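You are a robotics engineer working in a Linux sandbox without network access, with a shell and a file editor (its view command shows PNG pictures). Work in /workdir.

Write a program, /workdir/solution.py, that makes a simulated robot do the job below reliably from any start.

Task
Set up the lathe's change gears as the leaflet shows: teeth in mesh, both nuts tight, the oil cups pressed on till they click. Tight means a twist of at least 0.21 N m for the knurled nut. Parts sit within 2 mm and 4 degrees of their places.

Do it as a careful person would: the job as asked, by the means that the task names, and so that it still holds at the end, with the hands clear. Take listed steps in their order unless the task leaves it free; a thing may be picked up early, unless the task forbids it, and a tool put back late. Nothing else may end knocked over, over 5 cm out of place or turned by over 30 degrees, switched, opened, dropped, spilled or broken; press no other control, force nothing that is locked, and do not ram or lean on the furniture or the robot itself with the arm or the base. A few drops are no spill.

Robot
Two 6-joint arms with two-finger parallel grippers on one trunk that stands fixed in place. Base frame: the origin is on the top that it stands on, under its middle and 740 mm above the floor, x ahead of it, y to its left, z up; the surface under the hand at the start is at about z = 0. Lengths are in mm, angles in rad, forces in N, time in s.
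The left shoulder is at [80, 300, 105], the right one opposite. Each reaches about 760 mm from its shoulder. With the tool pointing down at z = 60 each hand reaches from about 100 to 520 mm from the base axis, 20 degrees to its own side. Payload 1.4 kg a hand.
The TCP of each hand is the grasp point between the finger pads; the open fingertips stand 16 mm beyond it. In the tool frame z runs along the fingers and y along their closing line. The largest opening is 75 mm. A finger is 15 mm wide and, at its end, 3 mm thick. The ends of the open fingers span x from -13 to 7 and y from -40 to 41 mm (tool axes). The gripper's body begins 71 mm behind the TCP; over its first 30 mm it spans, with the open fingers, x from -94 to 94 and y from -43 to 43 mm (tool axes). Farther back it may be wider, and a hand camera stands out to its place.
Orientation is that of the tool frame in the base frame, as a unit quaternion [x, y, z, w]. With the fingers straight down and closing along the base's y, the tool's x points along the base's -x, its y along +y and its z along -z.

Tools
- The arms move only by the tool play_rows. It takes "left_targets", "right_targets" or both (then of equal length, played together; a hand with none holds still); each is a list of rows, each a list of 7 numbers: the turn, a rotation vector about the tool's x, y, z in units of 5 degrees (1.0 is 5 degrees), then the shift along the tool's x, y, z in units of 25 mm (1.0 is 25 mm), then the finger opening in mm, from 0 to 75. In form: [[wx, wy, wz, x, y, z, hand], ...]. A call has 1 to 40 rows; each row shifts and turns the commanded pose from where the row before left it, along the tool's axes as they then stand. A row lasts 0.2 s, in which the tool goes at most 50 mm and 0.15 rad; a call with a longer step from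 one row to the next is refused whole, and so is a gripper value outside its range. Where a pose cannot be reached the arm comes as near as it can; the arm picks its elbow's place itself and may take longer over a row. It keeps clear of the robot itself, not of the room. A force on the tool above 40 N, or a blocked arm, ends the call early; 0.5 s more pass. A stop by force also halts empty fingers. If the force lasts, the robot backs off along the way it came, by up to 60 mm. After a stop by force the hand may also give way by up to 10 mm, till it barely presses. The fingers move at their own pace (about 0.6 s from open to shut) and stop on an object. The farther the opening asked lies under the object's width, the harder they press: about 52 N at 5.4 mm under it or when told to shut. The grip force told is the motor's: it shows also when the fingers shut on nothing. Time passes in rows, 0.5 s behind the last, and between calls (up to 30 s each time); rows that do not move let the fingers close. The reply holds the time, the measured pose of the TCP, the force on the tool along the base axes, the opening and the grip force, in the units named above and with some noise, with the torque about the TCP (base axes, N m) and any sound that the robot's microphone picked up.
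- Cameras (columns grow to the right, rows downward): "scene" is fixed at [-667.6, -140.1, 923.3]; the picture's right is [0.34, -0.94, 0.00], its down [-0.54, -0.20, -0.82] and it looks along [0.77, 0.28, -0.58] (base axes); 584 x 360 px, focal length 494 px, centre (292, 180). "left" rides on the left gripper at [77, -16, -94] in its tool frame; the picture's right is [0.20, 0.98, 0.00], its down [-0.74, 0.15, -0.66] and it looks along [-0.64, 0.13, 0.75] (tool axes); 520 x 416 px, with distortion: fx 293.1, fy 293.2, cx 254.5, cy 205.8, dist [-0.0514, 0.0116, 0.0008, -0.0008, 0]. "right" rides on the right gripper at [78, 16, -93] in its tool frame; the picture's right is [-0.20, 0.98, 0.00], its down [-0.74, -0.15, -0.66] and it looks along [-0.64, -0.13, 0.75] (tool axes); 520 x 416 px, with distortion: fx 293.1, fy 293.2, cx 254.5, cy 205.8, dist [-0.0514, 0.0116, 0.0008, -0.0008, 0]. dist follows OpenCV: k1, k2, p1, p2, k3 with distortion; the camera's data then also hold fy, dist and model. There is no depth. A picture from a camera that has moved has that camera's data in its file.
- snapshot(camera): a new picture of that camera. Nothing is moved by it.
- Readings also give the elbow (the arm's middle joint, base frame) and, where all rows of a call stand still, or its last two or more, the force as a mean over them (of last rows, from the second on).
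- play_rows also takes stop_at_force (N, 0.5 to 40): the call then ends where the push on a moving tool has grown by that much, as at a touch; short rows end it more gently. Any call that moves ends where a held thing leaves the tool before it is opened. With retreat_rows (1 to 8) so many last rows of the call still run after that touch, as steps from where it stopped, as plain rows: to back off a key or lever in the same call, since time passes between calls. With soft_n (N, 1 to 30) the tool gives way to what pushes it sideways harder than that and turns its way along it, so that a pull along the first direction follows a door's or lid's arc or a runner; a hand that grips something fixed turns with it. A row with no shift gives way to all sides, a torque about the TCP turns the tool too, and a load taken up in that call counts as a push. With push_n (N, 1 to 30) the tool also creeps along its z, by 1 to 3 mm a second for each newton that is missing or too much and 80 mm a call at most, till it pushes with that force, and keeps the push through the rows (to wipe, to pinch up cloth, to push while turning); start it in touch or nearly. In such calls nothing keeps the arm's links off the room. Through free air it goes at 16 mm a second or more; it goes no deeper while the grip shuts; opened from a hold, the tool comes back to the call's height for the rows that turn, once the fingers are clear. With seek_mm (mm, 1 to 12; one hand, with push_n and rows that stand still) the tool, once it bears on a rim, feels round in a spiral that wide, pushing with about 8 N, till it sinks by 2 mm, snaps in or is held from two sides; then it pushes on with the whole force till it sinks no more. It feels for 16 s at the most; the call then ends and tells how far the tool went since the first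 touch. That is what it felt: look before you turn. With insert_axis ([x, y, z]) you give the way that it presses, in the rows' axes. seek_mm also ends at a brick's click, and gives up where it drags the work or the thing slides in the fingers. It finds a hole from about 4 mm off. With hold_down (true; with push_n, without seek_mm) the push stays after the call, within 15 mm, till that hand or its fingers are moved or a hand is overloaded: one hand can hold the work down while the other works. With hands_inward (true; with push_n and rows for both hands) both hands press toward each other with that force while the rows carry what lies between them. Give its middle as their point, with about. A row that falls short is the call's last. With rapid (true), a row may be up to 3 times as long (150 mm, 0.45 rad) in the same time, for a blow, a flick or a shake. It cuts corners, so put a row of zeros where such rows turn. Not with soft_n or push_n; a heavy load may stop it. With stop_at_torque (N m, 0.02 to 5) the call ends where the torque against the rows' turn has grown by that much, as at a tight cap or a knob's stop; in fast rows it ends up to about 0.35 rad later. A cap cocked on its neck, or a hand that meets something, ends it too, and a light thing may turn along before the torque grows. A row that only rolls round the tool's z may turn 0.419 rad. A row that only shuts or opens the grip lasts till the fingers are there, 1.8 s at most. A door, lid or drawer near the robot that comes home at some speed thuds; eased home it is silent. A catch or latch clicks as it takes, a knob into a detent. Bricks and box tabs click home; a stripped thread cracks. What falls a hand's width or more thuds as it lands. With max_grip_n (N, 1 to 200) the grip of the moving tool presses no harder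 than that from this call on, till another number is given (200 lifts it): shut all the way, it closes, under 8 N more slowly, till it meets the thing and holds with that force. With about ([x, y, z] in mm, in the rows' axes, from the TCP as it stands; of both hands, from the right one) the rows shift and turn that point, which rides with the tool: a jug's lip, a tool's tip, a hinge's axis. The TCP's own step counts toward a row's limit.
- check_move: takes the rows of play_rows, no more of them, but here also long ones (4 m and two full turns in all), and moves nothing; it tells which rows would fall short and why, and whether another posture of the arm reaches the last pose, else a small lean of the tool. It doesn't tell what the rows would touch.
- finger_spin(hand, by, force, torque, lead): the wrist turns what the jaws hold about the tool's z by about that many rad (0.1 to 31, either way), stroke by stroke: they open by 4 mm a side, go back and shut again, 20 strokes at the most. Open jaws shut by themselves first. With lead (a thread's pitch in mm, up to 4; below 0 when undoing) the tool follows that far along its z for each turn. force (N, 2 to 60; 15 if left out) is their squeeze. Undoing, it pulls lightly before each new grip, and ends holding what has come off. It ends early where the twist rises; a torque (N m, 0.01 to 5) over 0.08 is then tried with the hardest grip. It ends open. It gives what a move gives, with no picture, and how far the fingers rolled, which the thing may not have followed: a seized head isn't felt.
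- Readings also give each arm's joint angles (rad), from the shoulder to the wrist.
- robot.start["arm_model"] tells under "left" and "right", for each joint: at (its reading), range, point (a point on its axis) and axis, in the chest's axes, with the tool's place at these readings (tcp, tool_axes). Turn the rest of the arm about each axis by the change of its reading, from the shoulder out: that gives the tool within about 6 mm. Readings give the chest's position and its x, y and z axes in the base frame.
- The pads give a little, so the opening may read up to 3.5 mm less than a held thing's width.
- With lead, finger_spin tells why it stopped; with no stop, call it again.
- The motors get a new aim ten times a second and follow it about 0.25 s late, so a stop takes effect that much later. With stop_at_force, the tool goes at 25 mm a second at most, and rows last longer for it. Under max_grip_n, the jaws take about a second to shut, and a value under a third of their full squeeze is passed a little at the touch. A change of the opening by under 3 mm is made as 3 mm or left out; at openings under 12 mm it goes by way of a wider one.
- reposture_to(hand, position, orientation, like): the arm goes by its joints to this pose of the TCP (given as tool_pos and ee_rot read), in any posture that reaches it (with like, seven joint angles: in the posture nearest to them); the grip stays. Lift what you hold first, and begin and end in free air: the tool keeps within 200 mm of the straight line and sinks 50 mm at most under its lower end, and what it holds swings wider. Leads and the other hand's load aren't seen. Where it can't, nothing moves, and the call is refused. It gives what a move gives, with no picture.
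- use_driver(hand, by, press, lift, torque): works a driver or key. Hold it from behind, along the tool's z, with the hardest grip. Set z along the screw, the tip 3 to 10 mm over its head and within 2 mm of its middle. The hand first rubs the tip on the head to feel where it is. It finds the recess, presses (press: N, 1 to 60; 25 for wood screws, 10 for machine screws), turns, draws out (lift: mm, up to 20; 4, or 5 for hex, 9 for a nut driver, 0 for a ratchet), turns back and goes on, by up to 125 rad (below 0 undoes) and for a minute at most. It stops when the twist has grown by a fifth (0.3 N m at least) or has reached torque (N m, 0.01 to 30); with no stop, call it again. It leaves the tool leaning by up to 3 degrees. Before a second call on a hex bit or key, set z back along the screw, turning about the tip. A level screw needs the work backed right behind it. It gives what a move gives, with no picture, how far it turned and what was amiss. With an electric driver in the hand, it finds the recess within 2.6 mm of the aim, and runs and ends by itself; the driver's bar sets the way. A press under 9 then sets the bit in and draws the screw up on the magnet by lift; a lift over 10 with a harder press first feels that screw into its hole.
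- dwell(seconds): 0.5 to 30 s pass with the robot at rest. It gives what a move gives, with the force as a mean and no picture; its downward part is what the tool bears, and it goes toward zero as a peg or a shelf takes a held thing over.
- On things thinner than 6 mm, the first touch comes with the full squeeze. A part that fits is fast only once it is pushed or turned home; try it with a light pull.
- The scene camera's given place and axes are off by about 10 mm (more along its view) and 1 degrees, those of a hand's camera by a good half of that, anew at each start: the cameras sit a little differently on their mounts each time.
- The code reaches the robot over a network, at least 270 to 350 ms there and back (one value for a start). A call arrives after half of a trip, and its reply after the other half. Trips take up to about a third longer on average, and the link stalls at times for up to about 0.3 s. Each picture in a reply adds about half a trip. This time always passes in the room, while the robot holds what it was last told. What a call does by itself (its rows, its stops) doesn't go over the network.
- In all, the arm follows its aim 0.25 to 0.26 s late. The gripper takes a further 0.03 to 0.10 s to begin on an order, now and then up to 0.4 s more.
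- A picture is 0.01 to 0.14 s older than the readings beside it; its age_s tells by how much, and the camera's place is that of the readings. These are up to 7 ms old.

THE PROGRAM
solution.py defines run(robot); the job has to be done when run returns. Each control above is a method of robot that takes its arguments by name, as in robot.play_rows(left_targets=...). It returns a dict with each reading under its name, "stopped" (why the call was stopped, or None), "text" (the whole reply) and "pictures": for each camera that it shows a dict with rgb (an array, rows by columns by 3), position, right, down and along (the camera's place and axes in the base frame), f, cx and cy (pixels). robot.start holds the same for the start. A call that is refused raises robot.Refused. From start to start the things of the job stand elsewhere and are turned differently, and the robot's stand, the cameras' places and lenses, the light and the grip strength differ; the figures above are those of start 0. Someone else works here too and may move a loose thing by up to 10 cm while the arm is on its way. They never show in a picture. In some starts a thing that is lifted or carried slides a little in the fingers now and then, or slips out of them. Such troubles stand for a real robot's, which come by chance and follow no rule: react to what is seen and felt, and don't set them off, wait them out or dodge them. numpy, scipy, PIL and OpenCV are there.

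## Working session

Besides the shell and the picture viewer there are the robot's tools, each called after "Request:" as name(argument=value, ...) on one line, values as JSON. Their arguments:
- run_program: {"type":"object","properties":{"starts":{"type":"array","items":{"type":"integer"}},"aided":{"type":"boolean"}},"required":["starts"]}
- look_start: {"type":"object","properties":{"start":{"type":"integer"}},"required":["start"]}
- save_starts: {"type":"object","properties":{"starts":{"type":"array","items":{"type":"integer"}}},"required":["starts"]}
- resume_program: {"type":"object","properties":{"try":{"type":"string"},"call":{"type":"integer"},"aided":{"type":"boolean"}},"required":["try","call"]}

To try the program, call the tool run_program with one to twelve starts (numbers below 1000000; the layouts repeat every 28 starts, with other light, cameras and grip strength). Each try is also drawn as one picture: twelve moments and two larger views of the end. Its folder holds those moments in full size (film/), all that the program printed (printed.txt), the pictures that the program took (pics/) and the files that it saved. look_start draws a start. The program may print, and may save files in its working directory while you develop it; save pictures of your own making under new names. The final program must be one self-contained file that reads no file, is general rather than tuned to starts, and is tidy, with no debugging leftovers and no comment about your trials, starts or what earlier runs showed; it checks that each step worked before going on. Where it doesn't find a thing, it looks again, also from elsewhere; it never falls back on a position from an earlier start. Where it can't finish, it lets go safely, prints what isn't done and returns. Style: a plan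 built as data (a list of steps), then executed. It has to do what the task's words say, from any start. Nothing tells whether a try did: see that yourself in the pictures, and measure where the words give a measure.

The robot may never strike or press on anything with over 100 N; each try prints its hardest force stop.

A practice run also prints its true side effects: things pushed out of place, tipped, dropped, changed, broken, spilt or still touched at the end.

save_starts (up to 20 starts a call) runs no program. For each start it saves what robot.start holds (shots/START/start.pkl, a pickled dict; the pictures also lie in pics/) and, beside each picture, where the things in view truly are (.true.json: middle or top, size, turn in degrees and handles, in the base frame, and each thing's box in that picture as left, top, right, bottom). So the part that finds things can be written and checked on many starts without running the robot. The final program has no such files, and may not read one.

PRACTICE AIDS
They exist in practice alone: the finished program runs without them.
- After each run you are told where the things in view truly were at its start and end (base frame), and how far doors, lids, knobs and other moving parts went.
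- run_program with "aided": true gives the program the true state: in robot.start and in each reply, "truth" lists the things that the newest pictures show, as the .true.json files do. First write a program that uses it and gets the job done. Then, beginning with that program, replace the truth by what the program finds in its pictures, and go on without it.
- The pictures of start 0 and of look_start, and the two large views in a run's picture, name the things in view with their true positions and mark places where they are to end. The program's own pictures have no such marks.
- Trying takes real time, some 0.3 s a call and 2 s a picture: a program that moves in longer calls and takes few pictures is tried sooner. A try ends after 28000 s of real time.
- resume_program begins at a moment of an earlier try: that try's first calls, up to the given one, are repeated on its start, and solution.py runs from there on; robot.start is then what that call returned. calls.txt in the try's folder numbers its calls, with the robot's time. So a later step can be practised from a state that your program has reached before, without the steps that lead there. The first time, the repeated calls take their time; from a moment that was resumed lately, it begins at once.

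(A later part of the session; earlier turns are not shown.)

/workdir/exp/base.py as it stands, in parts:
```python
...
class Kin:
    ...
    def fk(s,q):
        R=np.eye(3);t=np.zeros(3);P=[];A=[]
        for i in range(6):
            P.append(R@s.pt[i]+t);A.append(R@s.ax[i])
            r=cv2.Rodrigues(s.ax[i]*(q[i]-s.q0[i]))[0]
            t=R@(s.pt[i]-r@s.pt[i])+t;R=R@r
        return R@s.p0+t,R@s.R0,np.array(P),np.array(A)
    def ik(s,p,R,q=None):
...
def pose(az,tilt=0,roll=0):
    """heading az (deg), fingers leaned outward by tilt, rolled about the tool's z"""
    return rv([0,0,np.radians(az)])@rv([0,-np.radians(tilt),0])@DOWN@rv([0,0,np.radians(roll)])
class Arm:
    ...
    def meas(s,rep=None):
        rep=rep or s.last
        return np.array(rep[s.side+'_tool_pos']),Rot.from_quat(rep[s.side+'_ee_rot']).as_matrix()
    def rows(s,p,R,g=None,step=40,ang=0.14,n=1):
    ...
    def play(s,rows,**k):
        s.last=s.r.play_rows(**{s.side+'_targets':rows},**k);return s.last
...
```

```bash
cd /workdir; ls runs/004_start0 runs/004_start0/pics; head -60 runs/004_start0/printed.txt | cut -c1-400; head -8 runs/004_start0/calls.txt | cut -c1-200
```

```text
runs/004_start0:
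calls.txt
film
film.png
log.pkl
pics
printed.txt
solution.py

runs/004_start0/pics:
000_left.json
000_left.png
000_right.json
000_right.png
000_scene.json
000_scene.png
003_left.json
003_left.png
006_left.json
006_left.png
008_left.json
008_left.png
010_left.json
010_left.png
013_left.json
013_left.png
015_left.json
015_left.png
start t 0.0 cmd [397.1 294.  117.1] dp [0. 0. 0.] dR [0. 0. 0.] F [0.4, 0.2, 0.5] gap 74.9 0.0 q [0.009, 0.442, 0.0, 1.318, 1.396, 1.559, 0.014] None
up t 1.9 cmd [390. 300. 230.] dp [-3.7 -3.6 -1.9] dR [-0.81  1.35 -0.06] F [2.1, -0.9, -0.3] gap 74.9 0.0 q [0.003, 0.065, 0.0, 1.349, 1.312, 1.56, 0.009] None
time: 1.9
left_tool_pos: [386.3, 296.4, 228.1]
left_ee_rot: [-0.001, 0.979, -0.007, 0.205]
left_wrist_force: [2.1, -0.9, -0.3]
left_mean force: [1.8, -1.14, 1.09]
left_torque: [-0.06, 0.06, 0.04]
left_finger_gap: 74.9
left_grasp_force: 0.0
left_joint angles: [0.003, 0.065, 0.0, 1.349, 1.312, 1.56, 0.009]
left_elbow: [97.1, 300.1, 368.0]
right_tool_pos: [305.6, -294.9, 124.8]
right_ee_rot: [0.002, 1.0, 0.006, -0.009]
right_wrist_force: [-0.1, 0.1, 0.4]
right_mean force: [-0.15, 0.2, -0.04]
right_torque: [-0.01, 0.01, 0.02]
right_finger_gap: 74.9
right_grasp_force: 0.2
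right_joint angles: [0.01, 0.082, 0.0, 1.745, 1.332, 1.559, 0.014]
right_elbow: [101.9, -300.0, 367.9]
left joints allow a turn about the tool's z of: [2.094, -2.094]
chest position: [-0.1, 0.0, 104.8]
chest axes: [[1.0, 0.0, 0.0], [0.0, 1.0, 0.0], [0.0, 0.0, 1.0]]
dict_keys(['stopped', 'text', 'time', 'left_tool_pos', 'left_ee_rot', 'left_wrist_force', 'left_mean force', 'left_torque', 'left_finger_gap', 'left_grasp_force', 'left_joint angles', 'left_elbow', 'right_tool_pos', 'right_ee_rot', 'right_wrist_force', 'right_mean force', 'right_torque', 'right_finger_gap', 'right_grasp_force', 'right_joint angles', 'right_elbow', "left joints allow a turn about t
look t 3.8 cmd [370.1 187.1 230. ] dp [-4.2 -0.5 -2.2] dR [-0.47  1.19  0.16] F [-3.2, 0.7, -2.5] gap 74.9 0.0 q [0.347, 0.059, 0.0, 1.36, 1.304, 1.559, 0.007] None
look t 6.1 cmd [320.   96.8 260. ] dp [-0.   1.2 -1.2] dR [-0.46 -0.25  0.52] F [-3.6, 2.7, -4.3] gap 74.9 0.0 q [0.656, 0.105, 0.0, 1.178, 1.414, 1.553, -0.028] None
look t 8.2 cmd [434.2 109.3 300. ] dp [-4.9  0.4  0.4] dR [ 0.23 -0.92  0.97] F [-4.6, 1.8, -6.0] gap 74.9 0.0 q [0.447, 0.459, 0.0, 0.557, 1.518, 1.447, -0.199] None
look t 10.0 cmd [416.   41.4 300. ] dp [-8.2 12.5 -5.6] dR [-0.36  0.04 -0.61] F [-4.5, 3.3, -6.2] gap 74.9 0.0 q [0.588, 0.515, 0.0, 0.49, 1.529, 1.459, -0.154] None
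look t 12.2 cmd [371.1 -11.1 300. ] dp [ -8.3   9.6 -17. ] dR [ 0.85  1.64 -0.25] F [2.3, -1.6, 0.8] gap 74.9 0.0 q [0.771, 0.508, 0.0, 0.55, 1.504, 1.524, -0.054] None
look t 14.5 cmd [375.2  53.7 220. ] dp [ -7.    9.2 -11.5] dR [0.87 1.01 1.29] F [4.8, -4.3, 4.3] gap 74.9 0.1 q [0.648, 0.295, 0.0, 1.157, 1.278, 1.524, -0.105] None
taken dict_keys(['stopped', 'text', 'taken', 'truth', 'pictures'])
a t 16.7 cmd [370.1 187.1 230. ] dp [-6.2  7.6 -6.9] dR [ 0.06 -0.01 -0.51] F [4.9, -1.4, 2.9] gap 74.9 0.0 q [0.333, 0.017, 0.0, 1.428, 1.26, 1.562, -0.023] None
still t 18.1 cmd [370.1 187.1 230. ] dp [-6.6  8.3 -7.9] dR [ 0.03  0.25 -0.17] F [4.4, -0.9, 3.4] gap 74.9 0.1 q [0.33, 0.016, 0.0, 1.431, 1.26, 1.562, -0.019] None
still t 19.6 cmd [370.1 187.1 230. ] dp [-6.7  8.3 -8. ] dR [ 0.03  0.25 -0.17] F [3.4, -1.0, 2.6] gap 74.9 0.2 q [0.33, 0.016, 0.0, 1.431, 1.26, 1.562, -0.019] None
still t 21.0 cmd [370.1 187.1 230. ] dp [-6.7  8.4 -8. ] dR [ 0.12  0.24 -0.04] F [3.0, -1.2, 3.2] gap 74.9 0.0 q [0.33, 0.016, 0.0, 1.433, 1.26, 1.562, -0.019] None
dn t 22.5 cmd [370.1 187.1 229. ] dp [-6.7  8.5 -7.1] dR [ 0.12  0.24 -0.04] F [3.3, -1.8, 3.2] gap 74.9 0.1 q [0.33, 0.016, 0.0, 1.433, 1.26, 1.562, -0.019] None
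dn t 24.0 cmd [370.1 187.1 228. ] dp [-7.4  8.7 -7.1] dR [ 0.16  0.34 -0.15] F [3.3, -1.8, 2.4] gap 74.9 0.1 q [0.33, 0.016, 0.0, 1.436, 1.26, 1.562, -0.019] None
dn t 25.4 cmd [370.1 187.1 227. ] dp [-8.5  9.  -8.4] dR [ 0.23  0.7  -0.14] F [4.1, -1.2, 3.5] gap 74.9 0.0 q [0.33, 0.016, 0.0, 1.443, 1.26, 1.562, -0.019] None
dn t 26.8 cmd [370.1 187.1 226. ] dp [-8.8  9.4 -8.5] dR [ 0.38  0.9  -0.13] F [3.0, -2.3, 2.9] gap 74.9 0.0 q [0.33, 0.014, 0.0, 1.449, 1.26, 1.562, -0.019] None
dn t 28.3 cmd [370.1 187.1 225. ] dp [-8.5  9.2 -7.4] dR [ 0.27  0.92 -0.15] F [2.7, -1.3, 2.9] gap 74.9 0.0 q [0.33, 0.014, 0.0, 1.449, 1.257, 1.562, -0.019] None
dn t 29.8 cmd [370.1 187.1 224. ] dp [-7.9  9.  -8.6] dR [ 0.27  0.92 -0.15] F [4.0, -1.9, 3.6] gap 74.9 0.1 q [0.33, 0.014, 0.0, 1.459, 1.248, 1.562, -0.019] None
up t 31.2 cmd [370.1 187.1 225. ] dp [-7.9  9.  -9.6] dR [ 0.27  0.92 -0.15] F [3.6, -1.7, 2.8] gap 74.9 0.1 q [0.33, 0.014, 0.0, 1.459, 1.248, 1.562, -0.019] None
up t 32.6 cmd [370.1 187.1 226. ] dp [ -7.9   9.1 -10.6] dR [ 0.33  0.79 -0.01] F [3.5, -0.9, 1.3] gap 74.9 0.0 q [0.328, 0.014, 0.0, 1.459, 1.25, 1.562, -0.019] None
up t 34.1 cmd [370.1 187.1 227. ] dp [ -7.9   9.2 -11.6] dR [ 0.33  0.79 -0.01] F [0.8, -0.5, 0.8] gap 74.9 0.0 q [0.328, 0.014, 0.0, 1.459, 1.25, 1.562, -0.019] None
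up t 35.5 cmd [370.1 187.1 228. ] dp [ -7.9   9.2 -12.4] dR [ 0.33  0.79 -0.01] F [0.9, -0.2, -0.6] gap 74.9 0.1 q [0.328, 0.014, 0.0, 1.459, 1.25, 1.562, -0.019] None
up t 36.9 cmd [370.1 187.1 229. ] dp [ -7.8   9.2 -13.3] dR [ 0.33  0.79 -0.01] F [0.2, -1.0, -2.1] gap 74.9 0.0 q [0.328, 0.014, 0.0, 1.459, 1.25, 1.562, -0.019] None
up t 38.4 cmd [370.1 187.1 230. ] dp [ -8.    9.3 -14.1] dR [ 0.33  0.79 -0.01] F [-1.9, 0.1, -3.9] gap 74.9 0.0 q [0.328, 0.014, 0.0, 1.457, 1.251, 1.562, -0.019] None
y t 39.8 cmd [370.1 188.1 230. ] dp [ -8.2   8.7 -13.8] dR [ 0.33  0.79 -0.01] F [-0.4, -0.9, -2.1] gap 74.9 0.1 q [0.328, 0.012, 0.0, 1.457, 1.251, 1.562, -0.019] None
y t 41.3 cmd [370.1 189.1 230. ] dp [ -8.4   7.9 -13.7] dR [ 0.33  0.79 -0.01] F [0.4, -0.3, -3.2] gap 74.9 0.1 q [0.328, 0.012, 0.0, 1.457, 1.251, 1.562, -0.019] None
y t 42.7 cmd [370.1 190.1 230. ] dp [ -7.9   8.  -13.7] dR [0.26 0.83 0.34] F [0.1, -1.4, -1.9] gap 74.9 0.1 q [0.323, 0.012, 0.0, 1.456, 1.251, 1.562, -0.019] None
y t 44.1 cmd [370.1 191.1 230. ] dp [ -7.5   8.2 -13.4] dR [0.37 0.81 0.36] F [0.7, -0.5, -1.2] gap 74.9 0.1 q [0.319, 0.012, 0.0, 1.456, 1.251, 1.562, -0.021] None
y t 45.7 cmd [370.1 192.1 230. ] dp [ -7.3   7.9 -13.5] dR [0.3  0.71 0.59] F [0.4, -0.4, -1.3] gap 74.9 0.0 q [0.316, 0.012, 0.0, 1.456, 1.253, 1.56, -0.021] None
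y t 47.1 cmd [370.1 193.1 230. ] dp [ -6.8   7.7 -13.1] dR [0.28 0.71 0.7 ] F [0.5, -1.5, -1.6] gap 74.9 0.0 q [0.314, 0.012, 0.0, 1.456, 1.253, 1.56, -0.021] None
-y t 48.5 cmd [370.1 192.1 230. ] dp [ -6.8   8.7 -13. ] dR [0.28 0.71 0.7 ] F [0.9, -1.0, -2.1] gap 74.9 0.0 q [0.314, 0.012, 0.0, 1.456, 1.253, 1.56, -0.021] None
-y t 50.0 cmd [370.1 191.1 230. ] dp [ -6.8   9.6 -12.8] dR [0.28 0.71 0.7 ] F [-0.7, -0.4, -2.4] gap 74.9 0.2 q [0.314, 0.012, 0.0, 1.454, 1.253, 1.56, -0.021] None
-y t 51.5 cmd [370.1 190.1 230. ] dp [ -7.1  10.2 -12.8] dR [0.19 0.73 0.56] F [0.7, 0.8, -0.4] gap 74.9 0.2 q [0.316, 0.012, 0.0, 1.454, 1.253, 1.562, -0.021] None
-y t 52.9 cmd [370.1 189.1 230. ] dp [ -7.3  10.7 -12.7] dR [0.19 0.73 0.56] F [0.1, -0.5, -1.6] gap 74.9 0.0 q [0.318, 0.01, 0.0, 1.454, 1.253, 1.562, -0.019] None
-y t 54.4 cmd [370.1 188.1 230. ] dp [ -7.6  11.2 -12.5] dR [0.17 0.59 0.55] F [0.4, 0.8, -1.6] gap 74.9 0.0 q [0.319, 0.01, 0.0, 1.454, 1.253, 1.562, -0.019] None
-y t 55.8 cmd [370.1 187.1 230. ] dp [ -7.6  12.1 -12.4] dR [0.17 0.59 0.55] F [1.3, 1.1, -0.6] gap 74.9 0.1 q [0.319, 0.01, 0.0, 1.454, 1.253, 1.562, -0.019] None
1 1.9 s play_rows
2 3.8 s play_rows
3 4.1 s snapshot
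4 6.1 s play_rows
5 6.4 s snapshot
6 8.2 s play_rows
7 8.6 s snapshot
8 10.0 s play_rows
```

```bash
cd /workdir; cat > sheet.py <<'E'
#!/usr/bin/env python3
"""sheet.py out cols scale [r] files... (r: rotate 180)"""
import sys,cv2,numpy as np,os
out,cols,sc=sys.argv[1],int(sys.argv[2]),float(sys.argv[3]);fs=sys.argv[4:]
rot=fs[0]=='r'
if rot: fs=fs[1:]
ims=[]
for f in fs:
    im=cv2.imread(f)
    if rot: im=im[::-1,::-1].copy()
    im=cv2.resize(im,None,fx=sc,fy=sc,interpolation=cv2.INTER_CUBIC if sc>1 else cv2.INTER_AREA)
    cv2.putText(im,os.path.basename(f)[:-4],(4,14),0,0.5,(0,255,255),1);ims.append(im)
h=max(i.shape[0] for i in ims);w=max(i.shape[1] for i in ims)
ims=[cv2.copyMakeBorder(i,0,h-i.shape[0],0,w-i.shape[1],0) for i in ims]
while len(ims)%cols: ims.append(np.zeros_like(ims[0]))
cv2.imwrite(out,np.vstack([np.hstack(ims[i:i+cols]) for i in range(0,len(ims),cols)]))
E
python3 sheet.py view/a.png 3 1 r runs/004_start0/pics/{003,006,008,010,013,015}_left.png
```

```text
(no output)
```

View /workdir/view/a.png

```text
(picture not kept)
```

```bash
cd /workdir
python3 - <<'E'
import cv2,numpy as np
a=cv2.imread('runs/004_start0/pics/008_left.png')[::-1,::-1]
b=cv2.imread('runs/004_start0/pics/013_left.png')[::-1,::-1]
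c=cv2.imread('runs/004_start0/pics/010_left.png')[::-1,::-1]
f=lambda im,x,y,w,h:cv2.resize(im[y:y+h,x:x+w],None,fx=4,fy=4,interpolation=cv2.INTER_LANCZOS4)
cv2.imwrite('view/a.png',np.vstack([np.hstack([f(a,80,190,150,130),f(b,90,170,200,130)]),np.hstack([f(a,45,286,175,130),f(b,75,286,200,130)])[:,:1400]]))
E
```

```text
(no output)
```

View /workdir/view/a.png

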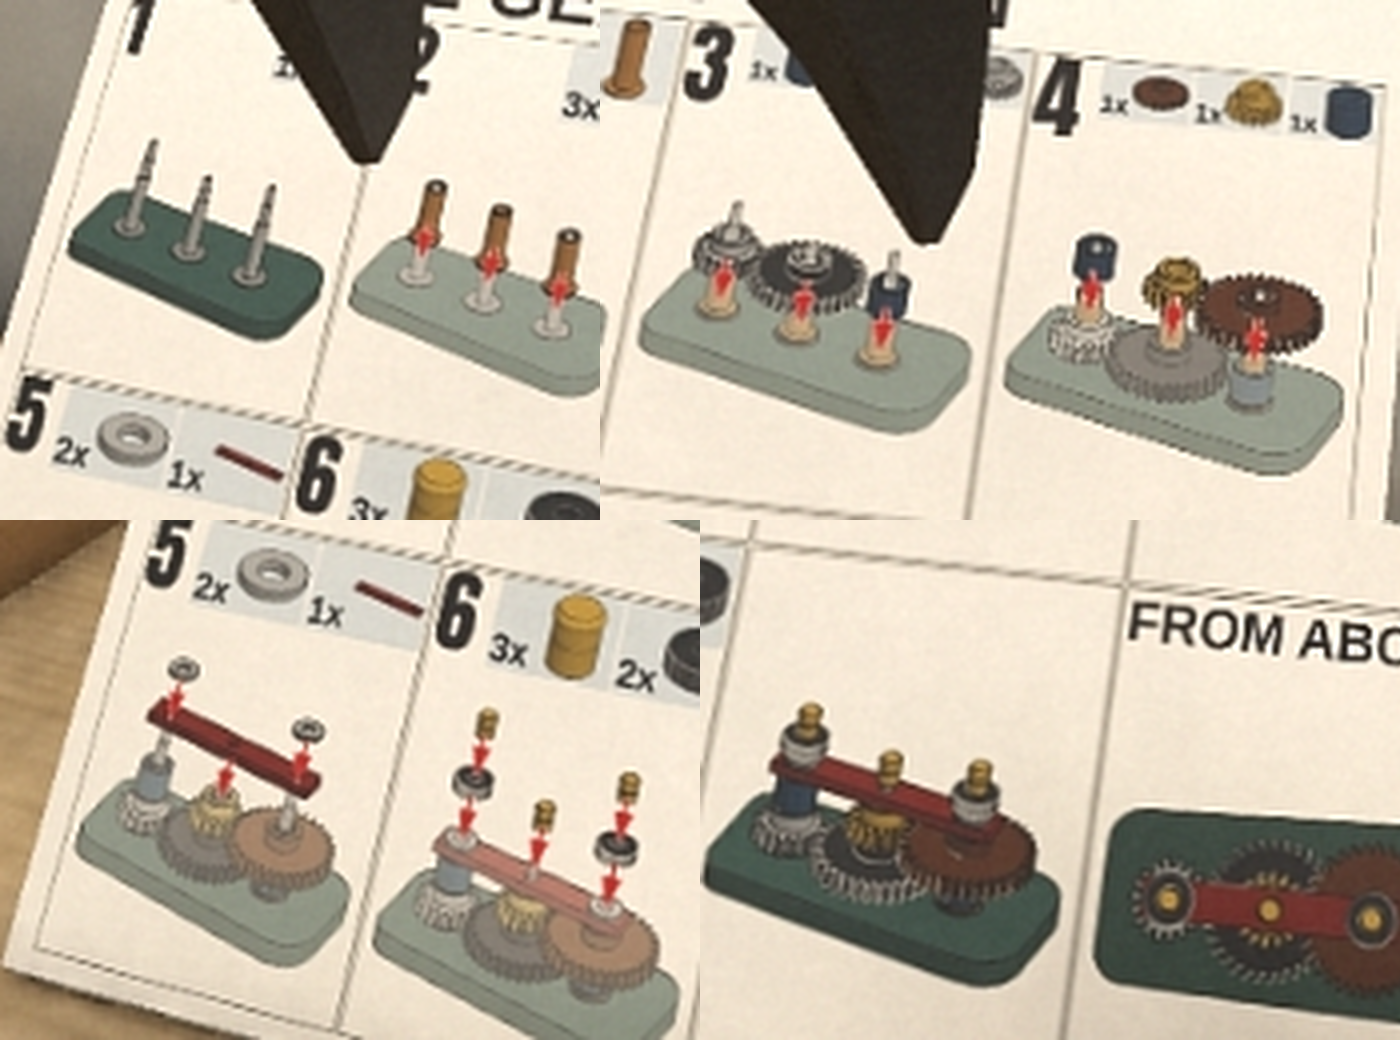

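```bash
cd /workdir
cat exp/base.py > solution.py; cat >> solution.py <<'E'
def run(robot):
    A=Arm(robot,'left');K=Kin(robot.start,'left');log=[]
    rng=np.random.default_rng(0)
    def rec(tag,qc):
        p,R=A.meas();log.append((tag,qc.copy(),A.p.copy(),A.R.copy(),p,R,np.array(A.last['left_joint angles'])[K.idx],A.last['left_wrist_force'],A.last['left_torque'],A.last['time']))
    def jrows(qs):
        out=[]
        for q in qs:
            p,R=K.fk(q)[:2];out+=A.rows(p,R)
        return out
    qc=K.q0.copy()
    for tgt in ((np.array([400,330,170]),pose(5,20)),(np.array([300,420,130]),pose(25,5)),(np.array([560,400,130]),pose(10,35))):
        q0=K.ik(*tgt)[0]
        A.play(jrows([qc+(q0-qc)*t for t in np.linspace(0,1,11)[1:]]));qc=q0;rec('go',qc)
        for k in range(14):
            qc=q0+rng.choice([-1,1],6)*rng.uniform(0.005,0.035,6)
            A.play(jrows([qc]));rec('rand',qc)
        for per,n,amp in ((1,12,0.03),(2,8,0.025),(1,20,0.04),(2,12,0.025),(1,8,0.04)):
            for rep in range(2):
                qc=q0+rng.choice([-1,1],6)*rng.uniform(0.02,0.035,6)
                A.play(jrows([qc]));rec('rand',qc)
                qs=[q0+amp*(1-i/n)*(-1)**i*np.array([.6,1,-1,1,1,1]) for i in range(n) for _ in range(per)]+[q0]
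                A.play(jrows(qs));qc=q0;rec(f'dith{per}_{n}',qc)
    pickle.dump(log,open('log.pkl','wb'))
E
```

```text
(no output)
```

Request:
run_program(starts=[0,3])

```text
start 0: the program ran to its end; ended at 213 s after 105 calls; force stops 0; side effects: none; picture: runs/005_start0/film.png
truly, at the start (base frame, mm): gear plate middle [372.0, 169.0, 53.0], turned -139.0 degrees; flanged bushing middle [396.0, 496.0, 26.0], turned 142.0 degrees; flanged bushing middle [504.0, 295.0, 26.0], turned -13.0 degrees; small steel gear middle [564.0, 524.0, 12.0], turned 2.0 degrees; large iron gear middle [183.0, 79.0, 14.0], turned -131.0 degrees; small brass gear middle [540.0, 370.0, 12.0], turned -89.0 degrees; large fiber gear middle [603.0, 272.0, 12.0], turned 40.0 degrees; spacer middle [267.0, 21.0, 12.0], turned -115.0 degrees; spacer middle [371.0, -162.0, 12.0], turned -135.0 degrees; tie bar middle [479.0, 115.0, 19.0], turned -135.0 degrees; thick washer middle [386.0, 35.0, 17.0], turned -138.0 degrees; thick washer middle [344.0, -11.0, 17.0], turned -146.0 degrees; knurled nut middle [252.0, 247.0, 7.0], turned 160.0 degrees; knurled nut middle [352.0, -98.0, 7.0], turned -96.0 degrees; oil cup middle [124.0, 187.0, 9.0], turned 123.0 degrees; oil cup middle [339.0, 336.0, 9.0], turned -6.0 degrees
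truly, at the end (base frame, mm): gear plate middle [372.0, 169.0, 53.0], turned -139.0 degrees; flanged bushing middle [396.0, 496.0, 26.0], turned 142.0 degrees; flanged bushing middle [504.0, 295.0, 26.0], turned -13.0 degrees; flanged bushing middle [290.0, 361.0, 26.0], turned -36.0 degrees; small steel gear middle [564.0, 524.0, 12.0], turned 2.0 degrees; large iron gear middle [183.0, 79.0, 14.0], turned -131.0 degrees; small brass gear middle [540.0, 370.0, 12.0], turned -89.0 degrees; large fiber gear middle [603.0, 272.0, 12.0], turned 40.0 degrees; spacer middle [267.0, 21.0, 12.0], turned -115.0 degrees; spacer middle [371.0, -162.0, 12.0], turned -135.0 degrees; tie bar middle [479.0, 115.0, 19.0], turned -135.0 degrees; thick washer middle [386.0, 35.0, 17.0], turned -138.0 degrees; thick washer middle [344.0, -11.0, 17.0], turned -146.0 degrees; knurled nut middle [252.0, 247.0, 7.0], turned 160.0 degrees; knurled nut middle [352.0, -98.0, 7.0], turned -96.0 degrees; oil cup middle [124.0, 187.0, 9.0], turned 123.0 degrees

start 3: the program ran to its end; ended at 214 s after 105 calls; force stops 0; side effects: none; picture: runs/005_start3/film.png
truly, at the start (base frame, mm): gear plate middle [380.0, 175.0, 53.0], turned -135.0 degrees; flanged bushing middle [378.0, 408.0, 26.0], turned 42.0 degrees; flanged bushing middle [526.0, 417.0, 26.0], turned -130.0 degrees; flanged bushing middle [298.0, 230.0, 26.0], turned 29.0 degrees; small steel gear middle [624.0, 449.0, 12.0], turned -45.0 degrees; large iron gear middle [182.0, 25.0, 14.0], turned -112.0 degrees; small brass gear middle [517.0, 257.0, 12.0], turned -55.0 degrees; large fiber gear middle [665.0, 320.0, 12.0], turned 64.0 degrees; spacer middle [262.0, -33.0, 12.0],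 turned 14.0 degrees; spacer middle [226.0, -189.0, 12.0], turned 4.0 degrees; tie bar middle [475.0, 115.0, 19.0], turned -137.0 degrees; thick washer middle [391.0, 26.0, 17.0], turned -135.0 degrees; thick washer middle [351.0, -14.0, 17.0], turned -135.0 degrees; knurled nut middle [222.0, 281.0, 7.0], turned 67.0 degrees; knurled nut middle [231.0, -83.0, 7.0], turned 156.0 degrees; oil cup middle [490.0, 538.0, 9.0], turned 161.0 degrees
truly, at the end (base frame, mm): gear plate middle [380.0, 175.0, 53.0], turned -135.0 degrees; flanged bushing middle [378.0, 408.0, 26.0], turned 42.0 degrees; flanged bushing middle [526.0, 417.0, 26.0], turned -130.0 degrees; flanged bushing middle [298.0, 230.0, 26.0], turned 29.0 degrees; small steel gear middle [624.0, 449.0, 12.0], turned -45.0 degrees; large iron gear middle [182.0, 25.0, 14.0], turned -112.0 degrees; small brass gear middle [517.0, 257.0, 12.0], turned -55.0 degrees; large fiber gear middle [665.0, 320.0, 12.0], turned 64.0 degrees; spacer middle [262.0, -33.0, 12.0], turned 14.0 degrees; spacer middle [226.0, -189.0, 12.0], turned 4.0 degrees; tie bar middle [475.0, 115.0, 19.0], turned -137.0 degrees; thick washer middle [391.0, 26.0, 17.0], turned -135.0 degrees; thick washer middle [351.0, -14.0, 17.0], turned -135.0 degrees; knurled nut middle [222.0, 281.0, 7.0], turned 67.0 degrees; knurled nut middle [231.0, -83.0, 7.0], turned 156.0 degrees; oil cup middle [490.0, 538.0, 9.0], turned 161.0 degrees
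```

```bash
cd /workdir; cat > /tmp/an.py <<'E'
import sys; sys.path.insert(0,'/workdir/exp')
from base import *
np.set_printoptions(suppress=True,linewidth=200,precision=1)
for s in (0,3):
    st=pickle.load(open(f'/workdir/shots/{s}/start.pkl','rb'));K=Kin(st,'left')
    L=pickle.load(open(f'/workdir/runs/005_start{s}/log.pkl','rb'))
    print('fk err',np.array([K.fk(l[6])[0]-l[4] for l in L]).std(0),np.array([K.fk(l[6])[0]-l[4] for l in L]).mean(0))
    for b in range(3):
        B=L[b*35:(b+1)*35];E=[];D=[];prev=None
        for l in B:
            q=K.ik(l[4],l[5],l[6])[0]
            if l[0]=='rand': E.append((q-l[1])*1000);D.append((q-prev)*1000)
            if l[0].startswith('dith') and (s==0 or b==0): print(l[0],(q-l[1])*1000,l[4]-l[2],l[7])
            prev=q
        E=np.array(E);D=np.array(D)
        for nm,m in (('up',D>3),('dn',D<-3)):
            print(s,b,nm,np.array([E[m[:,j],j].mean() for j in range(6)]),np.array([E[m[:,j],j].std() for j in range(6)]))
E
python3 /tmp/an.py
```

```text
fk err [0.2 0.3 0.3] [-0.  -0.  -0.3]
dith1_12 [-3.7 11.7 -4.5 -2.1 -6.4 -4.6] [ 2.1  0.6 -2.4] [2.5, -0.7, 2.1]
dith1_12 [-4.3 -0.9 -4.4  4.2  4.3  1.1] [-0.4  2.1  1.4] [0.5, 0.0, 1.0]
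dith2_8 [-1.1  0.5  3.1  3.3 -1.2 -0.8] [-1.4  0.1 -1.2] [1.3, 0.0, 0.6]
dith2_8 [-3.6  3.7  1.5 -0.1 -4.4 -4.8] [-0.1  0.7 -1.6] [1.8, 0.0, -0.2]
dith1_20 [-1.3 -1.5  0.7  1.8 -1.9 -2.9] [-0.7  0.2  0.2] [-2.0, -0.6, -0.6]
dith1_20 [-1.8  5.8  0.3  1.2 -2.1 -5.5] [ 0.   0.5 -2. ] [1.1, -0.3, 1.1]
dith2_12 [-1.1 -3.   9.1  1.2 -2.2 -6.8] [-2.3  0.1 -1.7] [-1.8, -0.3, -0.9]
dith2_12 [ 0.8  0.8  5.4 -3.3 -1.4 -2.9] [-0.2 -0.4 -1.7] [1.0, 0.3, 0.2]
dith1_8 [ 1.6  5.3 10.  -2.5  4.9 -5.3] [-1.1  0.4 -4.5] [-1.4, -0.8, -2.0]
dith1_8 [-1.5 -2.   2.5  0.4  2.7  0.1] [-0.8  0.9 -0.1] [-2.4, -0.5, -1.6]
0 0 up [ -5.9 -12.8 -12.1 -13.9 -14.9 -17. ] [4.  4.3 4.4 5.2 3.4 3.5]
0 0 dn [ 5.4 17.  17.3 16.2 13.1 12.1] [2.6 7.5 6.4 5.  5.8 3. ]
dith1_12 [-4.2 10.7  2.2  5.5  5.7  3.1] [-2.3  1.  -3. ] [-0.9, -1.3, -1.5]
dith1_12 [-1.7 -2.  -6.1  3.7  6.2  1.6] [-0.2  1.5  2. ] [1.6, 0.6, 1.7]
dith2_8 [-1.4 -0.6  3.2 -1.1 -0.7 -2.1] [-0.6  0.1 -0.6] [-0.4, -0.3, 0.1]
dith2_8 [-2.3 -1.9  3.5  1.7 -0.4 -4.9] [-1.5  0.1 -0.3] [-0.3, 0.4, 0.7]
dith1_20 [ 0.9  1.1  6.1 -0.6  2.8 -1.9] [-1.3 -0.3 -1.7] [0.7, 0.3, 0.4]
dith1_20 [-4.  -0.5  1.6  2.6 -2.4 -4.2] [-1.3  0.3 -0.2] [-1.5, -0.2, -0.9]
dith2_12 [-1.3 -0.1  1.2  1.8  1.6 -4.1] [-1.   0.4 -0.2] [1.8, 0.4, -0.1]
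dith2_12 [-2.5  0.8  3.8  2.6  0.6 -5.2] [-1.8  0.2 -1. ] [0.3, -0.1, -1.0]
dith1_8 [-1.4  6.5 -3.1  4.3 -1.1  0.3] [-0.2  0.1 -0.8] [1.9, -0.4, 0.8]
dith1_8 [-1.7 -0.7 -4.6  7.6  3.6 -2.2] [-1.2  0.7  1.4] [-0.4, 0.2, 0.6]
0 1 up [ -8.9 -14.6 -13.5  -9.2 -16.3 -16.5] [2.3 2.2 4.7 3.6 2.8 4.5]
0 1 dn [ 2.2 17.9 13.4 13.9 15.  11. ] [2.6 2.5 4.  2.8 2.5 2.9]
dith1_12 [-1.4  0.6 13.6  1.2  3.3  1. ] [-3.2  0.6 -5.2] [0.9, -0.2, -1.1]
dith1_12 [ 0.2 -6.7  8.8 -0.4 -3.9 -5.2] [-1.7 -0.9  0.2] [-1.5, -0.2, -0.2]
dith2_8 [-1.4  9.5  1.7  2.7 -1.9 -1.5] [-0.8  0.3 -5.5] [0.2, 0.0, -0.6]
dith2_8 [-1.9  3.4  5.1  1.3 -1.3 -4.3] [-1.4  0.7 -3.6] [4.1, 0.2, 1.1]
dith1_20 [-1.  10.   5.3 -1.7  0.3 -1.8] [-0.6  0.5 -6.6] [-0.2, 1.2, -0.9]
dith1_20 [-1.5  9.   4.2  3.3 -4.2 -3.2] [-1.4 -0.1 -6.2] [0.5, 0.0, -0.2]
dith2_12 [ 1.8  5.4  1.4  0.4  0.7 -1. ] [-0.1 -0.8 -3.2] [1.1, -0.9, -0.1]
dith2_12 [ 0.1  4.1  6.3 -0.5 -2.  -2.1] [-1.  -0.5 -4.2] [-2.7, -0.7, -2.2]
dith1_8 [-2.1  1.9 -1.7  9.9 -3.2 -3.8] [-1.9  0.3 -1.3] [-4.8, -1.1, -4.3]
dith1_8 [-2.4  9.5  1.7  0.3  1.2 -3.5] [-0.5  1.5 -5.3] [3.5, 0.8, 1.2]
0 2 up [ -5.4 -21.  -10.9 -11.2 -17.5 -12.6] [1.4 4.8 8.2 8.3 4.7 5.1]
0 2 dn [ 3.9 27.7 13.  16.1 11.5 11.1] [1.2 4.2 6.3 8.  3.6 4.3]
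fk err [0.2 0.3 0.3] [ 0.1  0.  -0.1]
dith1_12 [-1.8 10.8 -0.2 -3.3 -4.1 -5.2] [ 1.5  0.3 -3.3] [1.8, -0.1, 0.6]
dith1_12 [-4.9 -2.6 -0.   3.4  3.5 -3.4] [-1.2  2.3  0.7] [-0.3, 0.1, -0.5]
dith2_8 [-1.3  5.7  7.  -1.5 -1.7 -5. ] [-0.7  0.3 -3.8] [-1.1, 0.4, -1.7]
dith2_8 [ 0.2  5.   3.3 -1.3 -0.8  0.4] [ 0.  -0.2 -2.5] [0.0, -0.2, -1.4]
dith1_20 [-1.4 -5.1  7.6 -1.6  0.1 -3.3] [-1.5  0.5 -0.5] [-3.4, 0.1, -3.9]
dith1_20 [-1.1 13.3 -2.6 -1.4 -3.7 -4.5] [ 1.7  0.1 -3.5] [1.9, -0.1, 0.4]
dith2_12 [-1.6  6.5 -0.1  1.  -4.  -4.9] [ 0.2  0.1 -2.1] [0.9, 0.3, 0.0]
dith2_12 [-2.4 -1.3  6.2 -1.8 -4.1 -3.6] [-0.9  0.2 -1.3] [0.8, -0.3, -0.3]
dith1_8 [-1.1 10.3  2.2  6.8  0.6 -5.4] [-1.5  0.6 -4.2] [2.0, 0.4, 0.7]
dith1_8 [-0.5 -4.4  8.3 -7.   2.5 -0.9] [-0.3  0.6 -0.7] [-0.3, -0.1, -1.1]
3 0 up [ -7.1 -12.7  -9.   -9.2 -17.8 -16.2] [ 2.7  4.   3.  14.4  2.6  2.8]
3 0 dn [ 4.1 19.5 12.7 17.5 12.4  8.8] [3.2 3.4 7.7 5.4 4.6 4.8]
3 1 up [ -6.2 -13.5 -11.4 -14.7 -14.  -15.8] [2.3 5.2 5.6 4.2 3.  4.9]
3 1 dn [ 4.  19.3 20.3 11.1 11.4  9.4] [1.8 3.  5.1 8.9 6.3 2.9]
3 2 up [ -5.  -20.7  -3.4 -18.2 -16.3 -12.4] [ 1.9  7.  15.9  9.3  5.1  7.1]
3 2 dn [ 3.8 22.6  9.  14.  12.  10.8] [3.9 9.8 7.1 6.7 5.  3.8]
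```

```bash
cd /workdir
cat >> exp/base.py <<'E'
class JArm(Arm):
    def __init__(s,robot,side):
        Arm.__init__(s,robot,side);s.K=Kin(robot.start,side);s.qc=s.K.q0.copy();s.base=s.K.pt[0,:2];s.log=[]
    def at(s,az,r,z): return np.array([s.base[0]+r*np.cos(np.radians(az)),s.base[1]+r*np.sin(np.radians(az)),z])
    def jrows(s,qs,g=None):
        out=[]
        for q in qs:
            p,R=s.K.fk(q)[:2];out+=s.rows(p,R,g,step=49,ang=0.149)
        s.qc=np.array(qs[-1]);return out
    def jgo(s,p,R,g=None,still=1,**k):
        q,e=s.K.ik(np.array(p,float),R,s.qc)
        if e>1: q2,e2=s.K.ik(np.array(p,float),R); q,e=(q2,e2) if e2<e else (q,e)
        if e>1: print('unreachable',p,e)
        n=int(np.abs(q-s.qc).max()/0.09)+1
        rows=s.jrows([s.qc+(q-s.qc)*t for t in np.linspace(0,1,n+1)[1:]],g)+[[0]*6+[s.g]]*still
        while rows: s.play(rows[:40],**k);rows=rows[40:]
    def snap(s,tag='',cam=None):
        r=s.r.snapshot(camera=cam or s.side)
        s.log.append(dict(tag=tag,pic=r['pictures'][cam or s.side],truth=r.get('truth'),rep={k:v for k,v in s.last.items() if k not in('text','pictures','truth')},qc=s.qc.copy(),side=s.side));return r
E
cat exp/base.py > solution.py; cat >> solution.py <<'E'
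def run(robot):
    pl=[t for t in robot.start['truth'] if t['name']=='gear plate'][0];c=np.array(pl['centre'][:2])
    side='left' if c[1]>0 else 'right'
    A=JArm(robot,side)
    d=c-A.base;az0=np.degrees(np.arctan2(d[1],d[0]));r0=np.linalg.norm(d)
    A.jgo(A.p+[0,0,50],pose(0,15))
    for az in (30,5,-20,-45,-65):
        az=az if side=='left' else az+35
        A.jgo(A.at(az,200,165),pose(az,3),g=0 if az in(5,-45,40,-10) else 75);A.snap('near')
    for az in (-55,-35,-10,15,35):
        az=az if side=='left' else az+35
        A.jgo(A.at(az,400,200),pose(az,22),g=0 if az in(-35,15,0,50) else 75);A.snap('far')
    for dr,daz,z,t,ro in ((-40,0,150,5,0),(0,0,150,8,0),(40,0,150,15,0),(60,0,165,25,0),(0,0,150,10,45),(0,0,150,10,-45),(0,0,150,10,90),(0,0,150,10,-90),(30,10,145,12,0),(10,-12,145,10,0),(90,0,140,20,0),(110,-12,120,20,0),(30,0,180,40,0),(-70,0,135,-8,0)):
        A.jgo(A.at(az0+daz,r0+dr,z),pose(az0+daz,t,ro),g=75);A.snap('plate')
    for az,r,z,t,ro in ((15,520,130,32,0),(15,560,120,42,0),(25,330,100,0,0),(25,330,100,0,60),(25,330,100,0,-60),(20,420,100,10,0)):
        az=az if side=='left' else -az
        A.jgo(A.at(az,r,z),pose(az,t,ro));A.snap('misc')
    pickle.dump(A.log,open('log.pkl','wb'))
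E
```

```text
(no output)
```

Request:
run_program(starts=[0,3,13], aided=true)

```text
start 0: the program ran to its end; ended at 100 s after 61 calls; force stops 0; side effects: none; picture: runs/006_start0/film.png
truly, at the start (base frame, mm): gear plate middle [372.0, 169.0, 53.0], turned -139.0 degrees; flanged bushing middle [396.0, 496.0, 26.0], turned 142.0 degrees; flanged bushing middle [504.0, 295.0, 26.0], turned -13.0 degrees; small steel gear middle [564.0, 524.0, 12.0], turned 2.0 degrees; large iron gear middle [183.0, 79.0, 14.0], turned -131.0 degrees; small brass gear middle [540.0, 370.0, 12.0], turned -89.0 degrees; large fiber gear middle [603.0, 272.0, 12.0], turned 40.0 degrees; spacer middle [267.0, 21.0, 12.0], turned -115.0 degrees; spacer middle [371.0, -162.0, 12.0], turned -135.0 degrees; tie bar middle [479.0, 115.0, 19.0], turned -135.0 degrees; thick washer middle [386.0, 35.0, 17.0], turned -138.0 degrees; thick washer middle [344.0, -11.0, 17.0], turned -146.0 degrees; knurled nut middle [252.0, 247.0, 7.0], turned 160.0 degrees; knurled nut middle [352.0, -98.0, 7.0], turned -96.0 degrees; oil cup middle [124.0, 187.0, 9.0], turned 123.0 degrees; oil cup middle [339.0, 336.0, 9.0], turned -6.0 degrees
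truly, at the end (base frame, mm): gear plate middle [372.0, 169.0, 53.0], turned -139.0 degrees; flanged bushing middle [396.0, 496.0, 26.0], turned 142.0 degrees; flanged bushing middle [504.0, 295.0, 26.0], turned -13.0 degrees; flanged bushing middle [290.0, 361.0, 26.0], turned -36.0 degrees; small steel gear middle [564.0, 524.0, 12.0], turned 2.0 degrees; large iron gear middle [183.0, 79.0, 14.0], turned -131.0 degrees; small brass gear middle [540.0, 370.0, 12.0], turned -89.0 degrees; large fiber gear middle [603.0, 272.0, 12.0], turned 40.0 degrees; spacer middle [267.0, 21.0, 12.0], turned -115.0 degrees; spacer middle [371.0, -162.0, 12.0], turned -135.0 degrees; tie bar middle [479.0, 115.0, 19.0], turned -135.0 degrees; thick washer middle [386.0, 35.0, 17.0], turned -138.0 degrees; thick washer middle [344.0, -11.0, 17.0], turned -146.0 degrees; knurled nut middle [252.0, 247.0, 7.0], turned 160.0 degrees; knurled nut middle [352.0, -98.0, 7.0], turned -96.0 degrees; oil cup middle [124.0, 187.0, 9.0], turned 123.0 degrees

start 3: the program ran to its end; ended at 100 s after 61 calls; force stops 0; side effects: none; picture: runs/006_start3/film.png
truly, at the start (base frame, mm): gear plate middle [380.0, 175.0, 53.0], turned -135.0 degrees; flanged bushing middle [378.0, 408.0, 26.0], turned 42.0 degrees; flanged bushing middle [526.0, 417.0, 26.0], turned -130.0 degrees; flanged bushing middle [298.0, 230.0, 26.0], turned 29.0 degrees; small steel gear middle [624.0, 449.0, 12.0], turned -45.0 degrees; large iron gear middle [182.0, 25.0, 14.0], turned -112.0 degrees; small brass gear middle [517.0, 257.0, 12.0], turned -55.0 degrees; large fiber gear middle [665.0, 320.0, 12.0], turned 64.0 degrees; spacer middle [262.0, -33.0, 12.0],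 turned 14.0 degrees; spacer middle [226.0, -189.0, 12.0], turned 4.0 degrees; tie bar middle [475.0, 115.0, 19.0], turned -137.0 degrees; thick washer middle [391.0, 26.0, 17.0], turned -135.0 degrees; thick washer middle [351.0, -14.0, 17.0], turned -135.0 degrees; knurled nut middle [222.0, 281.0, 7.0], turned 67.0 degrees; knurled nut middle [231.0, -83.0, 7.0], turned 156.0 degrees; oil cup middle [490.0, 538.0, 9.0], turned 161.0 degrees
truly, at the end (base frame, mm): gear plate middle [380.0, 175.0, 53.0], turned -135.0 degrees; flanged bushing middle [378.0, 408.0, 26.0], turned 42.0 degrees; flanged bushing middle [526.0, 417.0, 26.0], turned -130.0 degrees; flanged bushing middle [298.0, 230.0, 26.0], turned 29.0 degrees; small steel gear middle [624.0, 449.0, 12.0], turned -45.0 degrees; large iron gear middle [182.0, 25.0, 14.0], turned -112.0 degrees; small brass gear middle [517.0, 257.0, 12.0], turned -55.0 degrees; large fiber gear middle [665.0, 320.0, 12.0], turned 64.0 degrees; spacer middle [262.0, -33.0, 12.0], turned 14.0 degrees; spacer middle [226.0, -189.0, 12.0], turned 4.0 degrees; thick washer middle [391.0, 26.0, 17.0], turned -135.0 degrees; thick washer middle [351.0, -14.0, 17.0], turned -135.0 degrees; knurled nut middle [222.0, 281.0, 7.0], turned 67.0 degrees; knurled nut middle [231.0, -83.0, 7.0], turned 156.0 degrees; oil cup middle [490.0, 538.0, 9.0], turned 161.0 degrees; oil cup middle [200.0, 224.0, 9.0], turned 12.0 degrees

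start 13: the program ran to its end; ended at 100 s after 61 calls; force stops 0; side effects: none; picture: runs/006_start13/film.png
truly, at the start (base frame, mm): gear plate middle [336.0, -126.0, 53.0], turned -47.0 degrees; flanged bushing middle [26.0, 101.0, 26.0], turned -80.0 degrees; flanged bushing middle [214.0, -197.0, 26.0], turned 121.0 degrees; flanged bushing middle [154.0, 183.0, 26.0], turned -26.0 degrees; small steel gear middle [186.0, -128.0, 12.0], turned -131.0 degrees; large iron gear middle [567.0, -246.0, 14.0], turned 31.0 degrees; small brass gear middle [101.0, -87.0, 12.0], turned 61.0 degrees; large fiber gear middle [191.0, 18.0, 12.0], turned -63.0 degrees; spacer middle [447.0, -234.0, 12.0], turned -126.0 degrees; spacer middle [485.0, -416.0, 12.0], turned -11.0 degrees; tie bar middle [380.0, -16.0, 19.0], turned -45.0 degrees; thick washer middle [469.0, -104.0, 17.0], turned -45.0 degrees; thick washer middle [506.0, -152.0, 17.0], turned -48.0 degrees; knurled nut middle [236.0, -299.0, 7.0], turned 18.0 degrees; oil cup middle [97.0, 75.0, 9.0], turned -180.0 degrees; oil cup middle [433.0, -329.0, 9.0], turned 66.0 degrees
truly, at the end (base frame, mm): gear plate middle [336.0, -126.0, 53.0], turned -47.0 degrees; flanged bushing middle [26.0, 101.0, 26.0], turned -80.0 degrees; flanged bushing middle [214.0, -197.0, 26.0], turned 121.0 degrees; flanged bushing middle [154.0, 183.0, 26.0], turned -26.0 degrees; small steel gear middle [186.0, -128.0, 12.0], turned -131.0 degrees; large iron gear middle [567.0, -246.0, 14.0], turned 31.0 degrees; small brass gear middle [101.0, -87.0, 12.0], turned 61.0 degrees; large fiber gear middle [191.0, 18.0, 12.0], turned -63.0 degrees; spacer middle [447.0, -234.0, 12.0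], turned -126.0 degrees; spacer middle [485.0, -416.0, 12.0], turned -11.0 degrees; tie bar middle [380.0, -16.0, 19.0], turned -45.0 degrees; thick washer middle [469.0, -104.0, 17.0], turned -45.0 degrees; thick washer middle [506.0, -152.0, 17.0], turned -48.0 degrees; knurled nut middle [288.0, -353.0, 7.0], turned 1.0 degrees; knurled nut middle [236.0, -299.0, 7.0], turned 18.0 degrees; oil cup middle [97.0, 75.0, 9.0], turned -180.0 degrees
```

```bash
cd /workdir; cat runs/006*/printed.txt; python3 sheet.py view/a.png 4 0.9 r $(ls runs/006_start0/pics/*_left.png | sed -n '2,13p')
```

```text
(no output)
```

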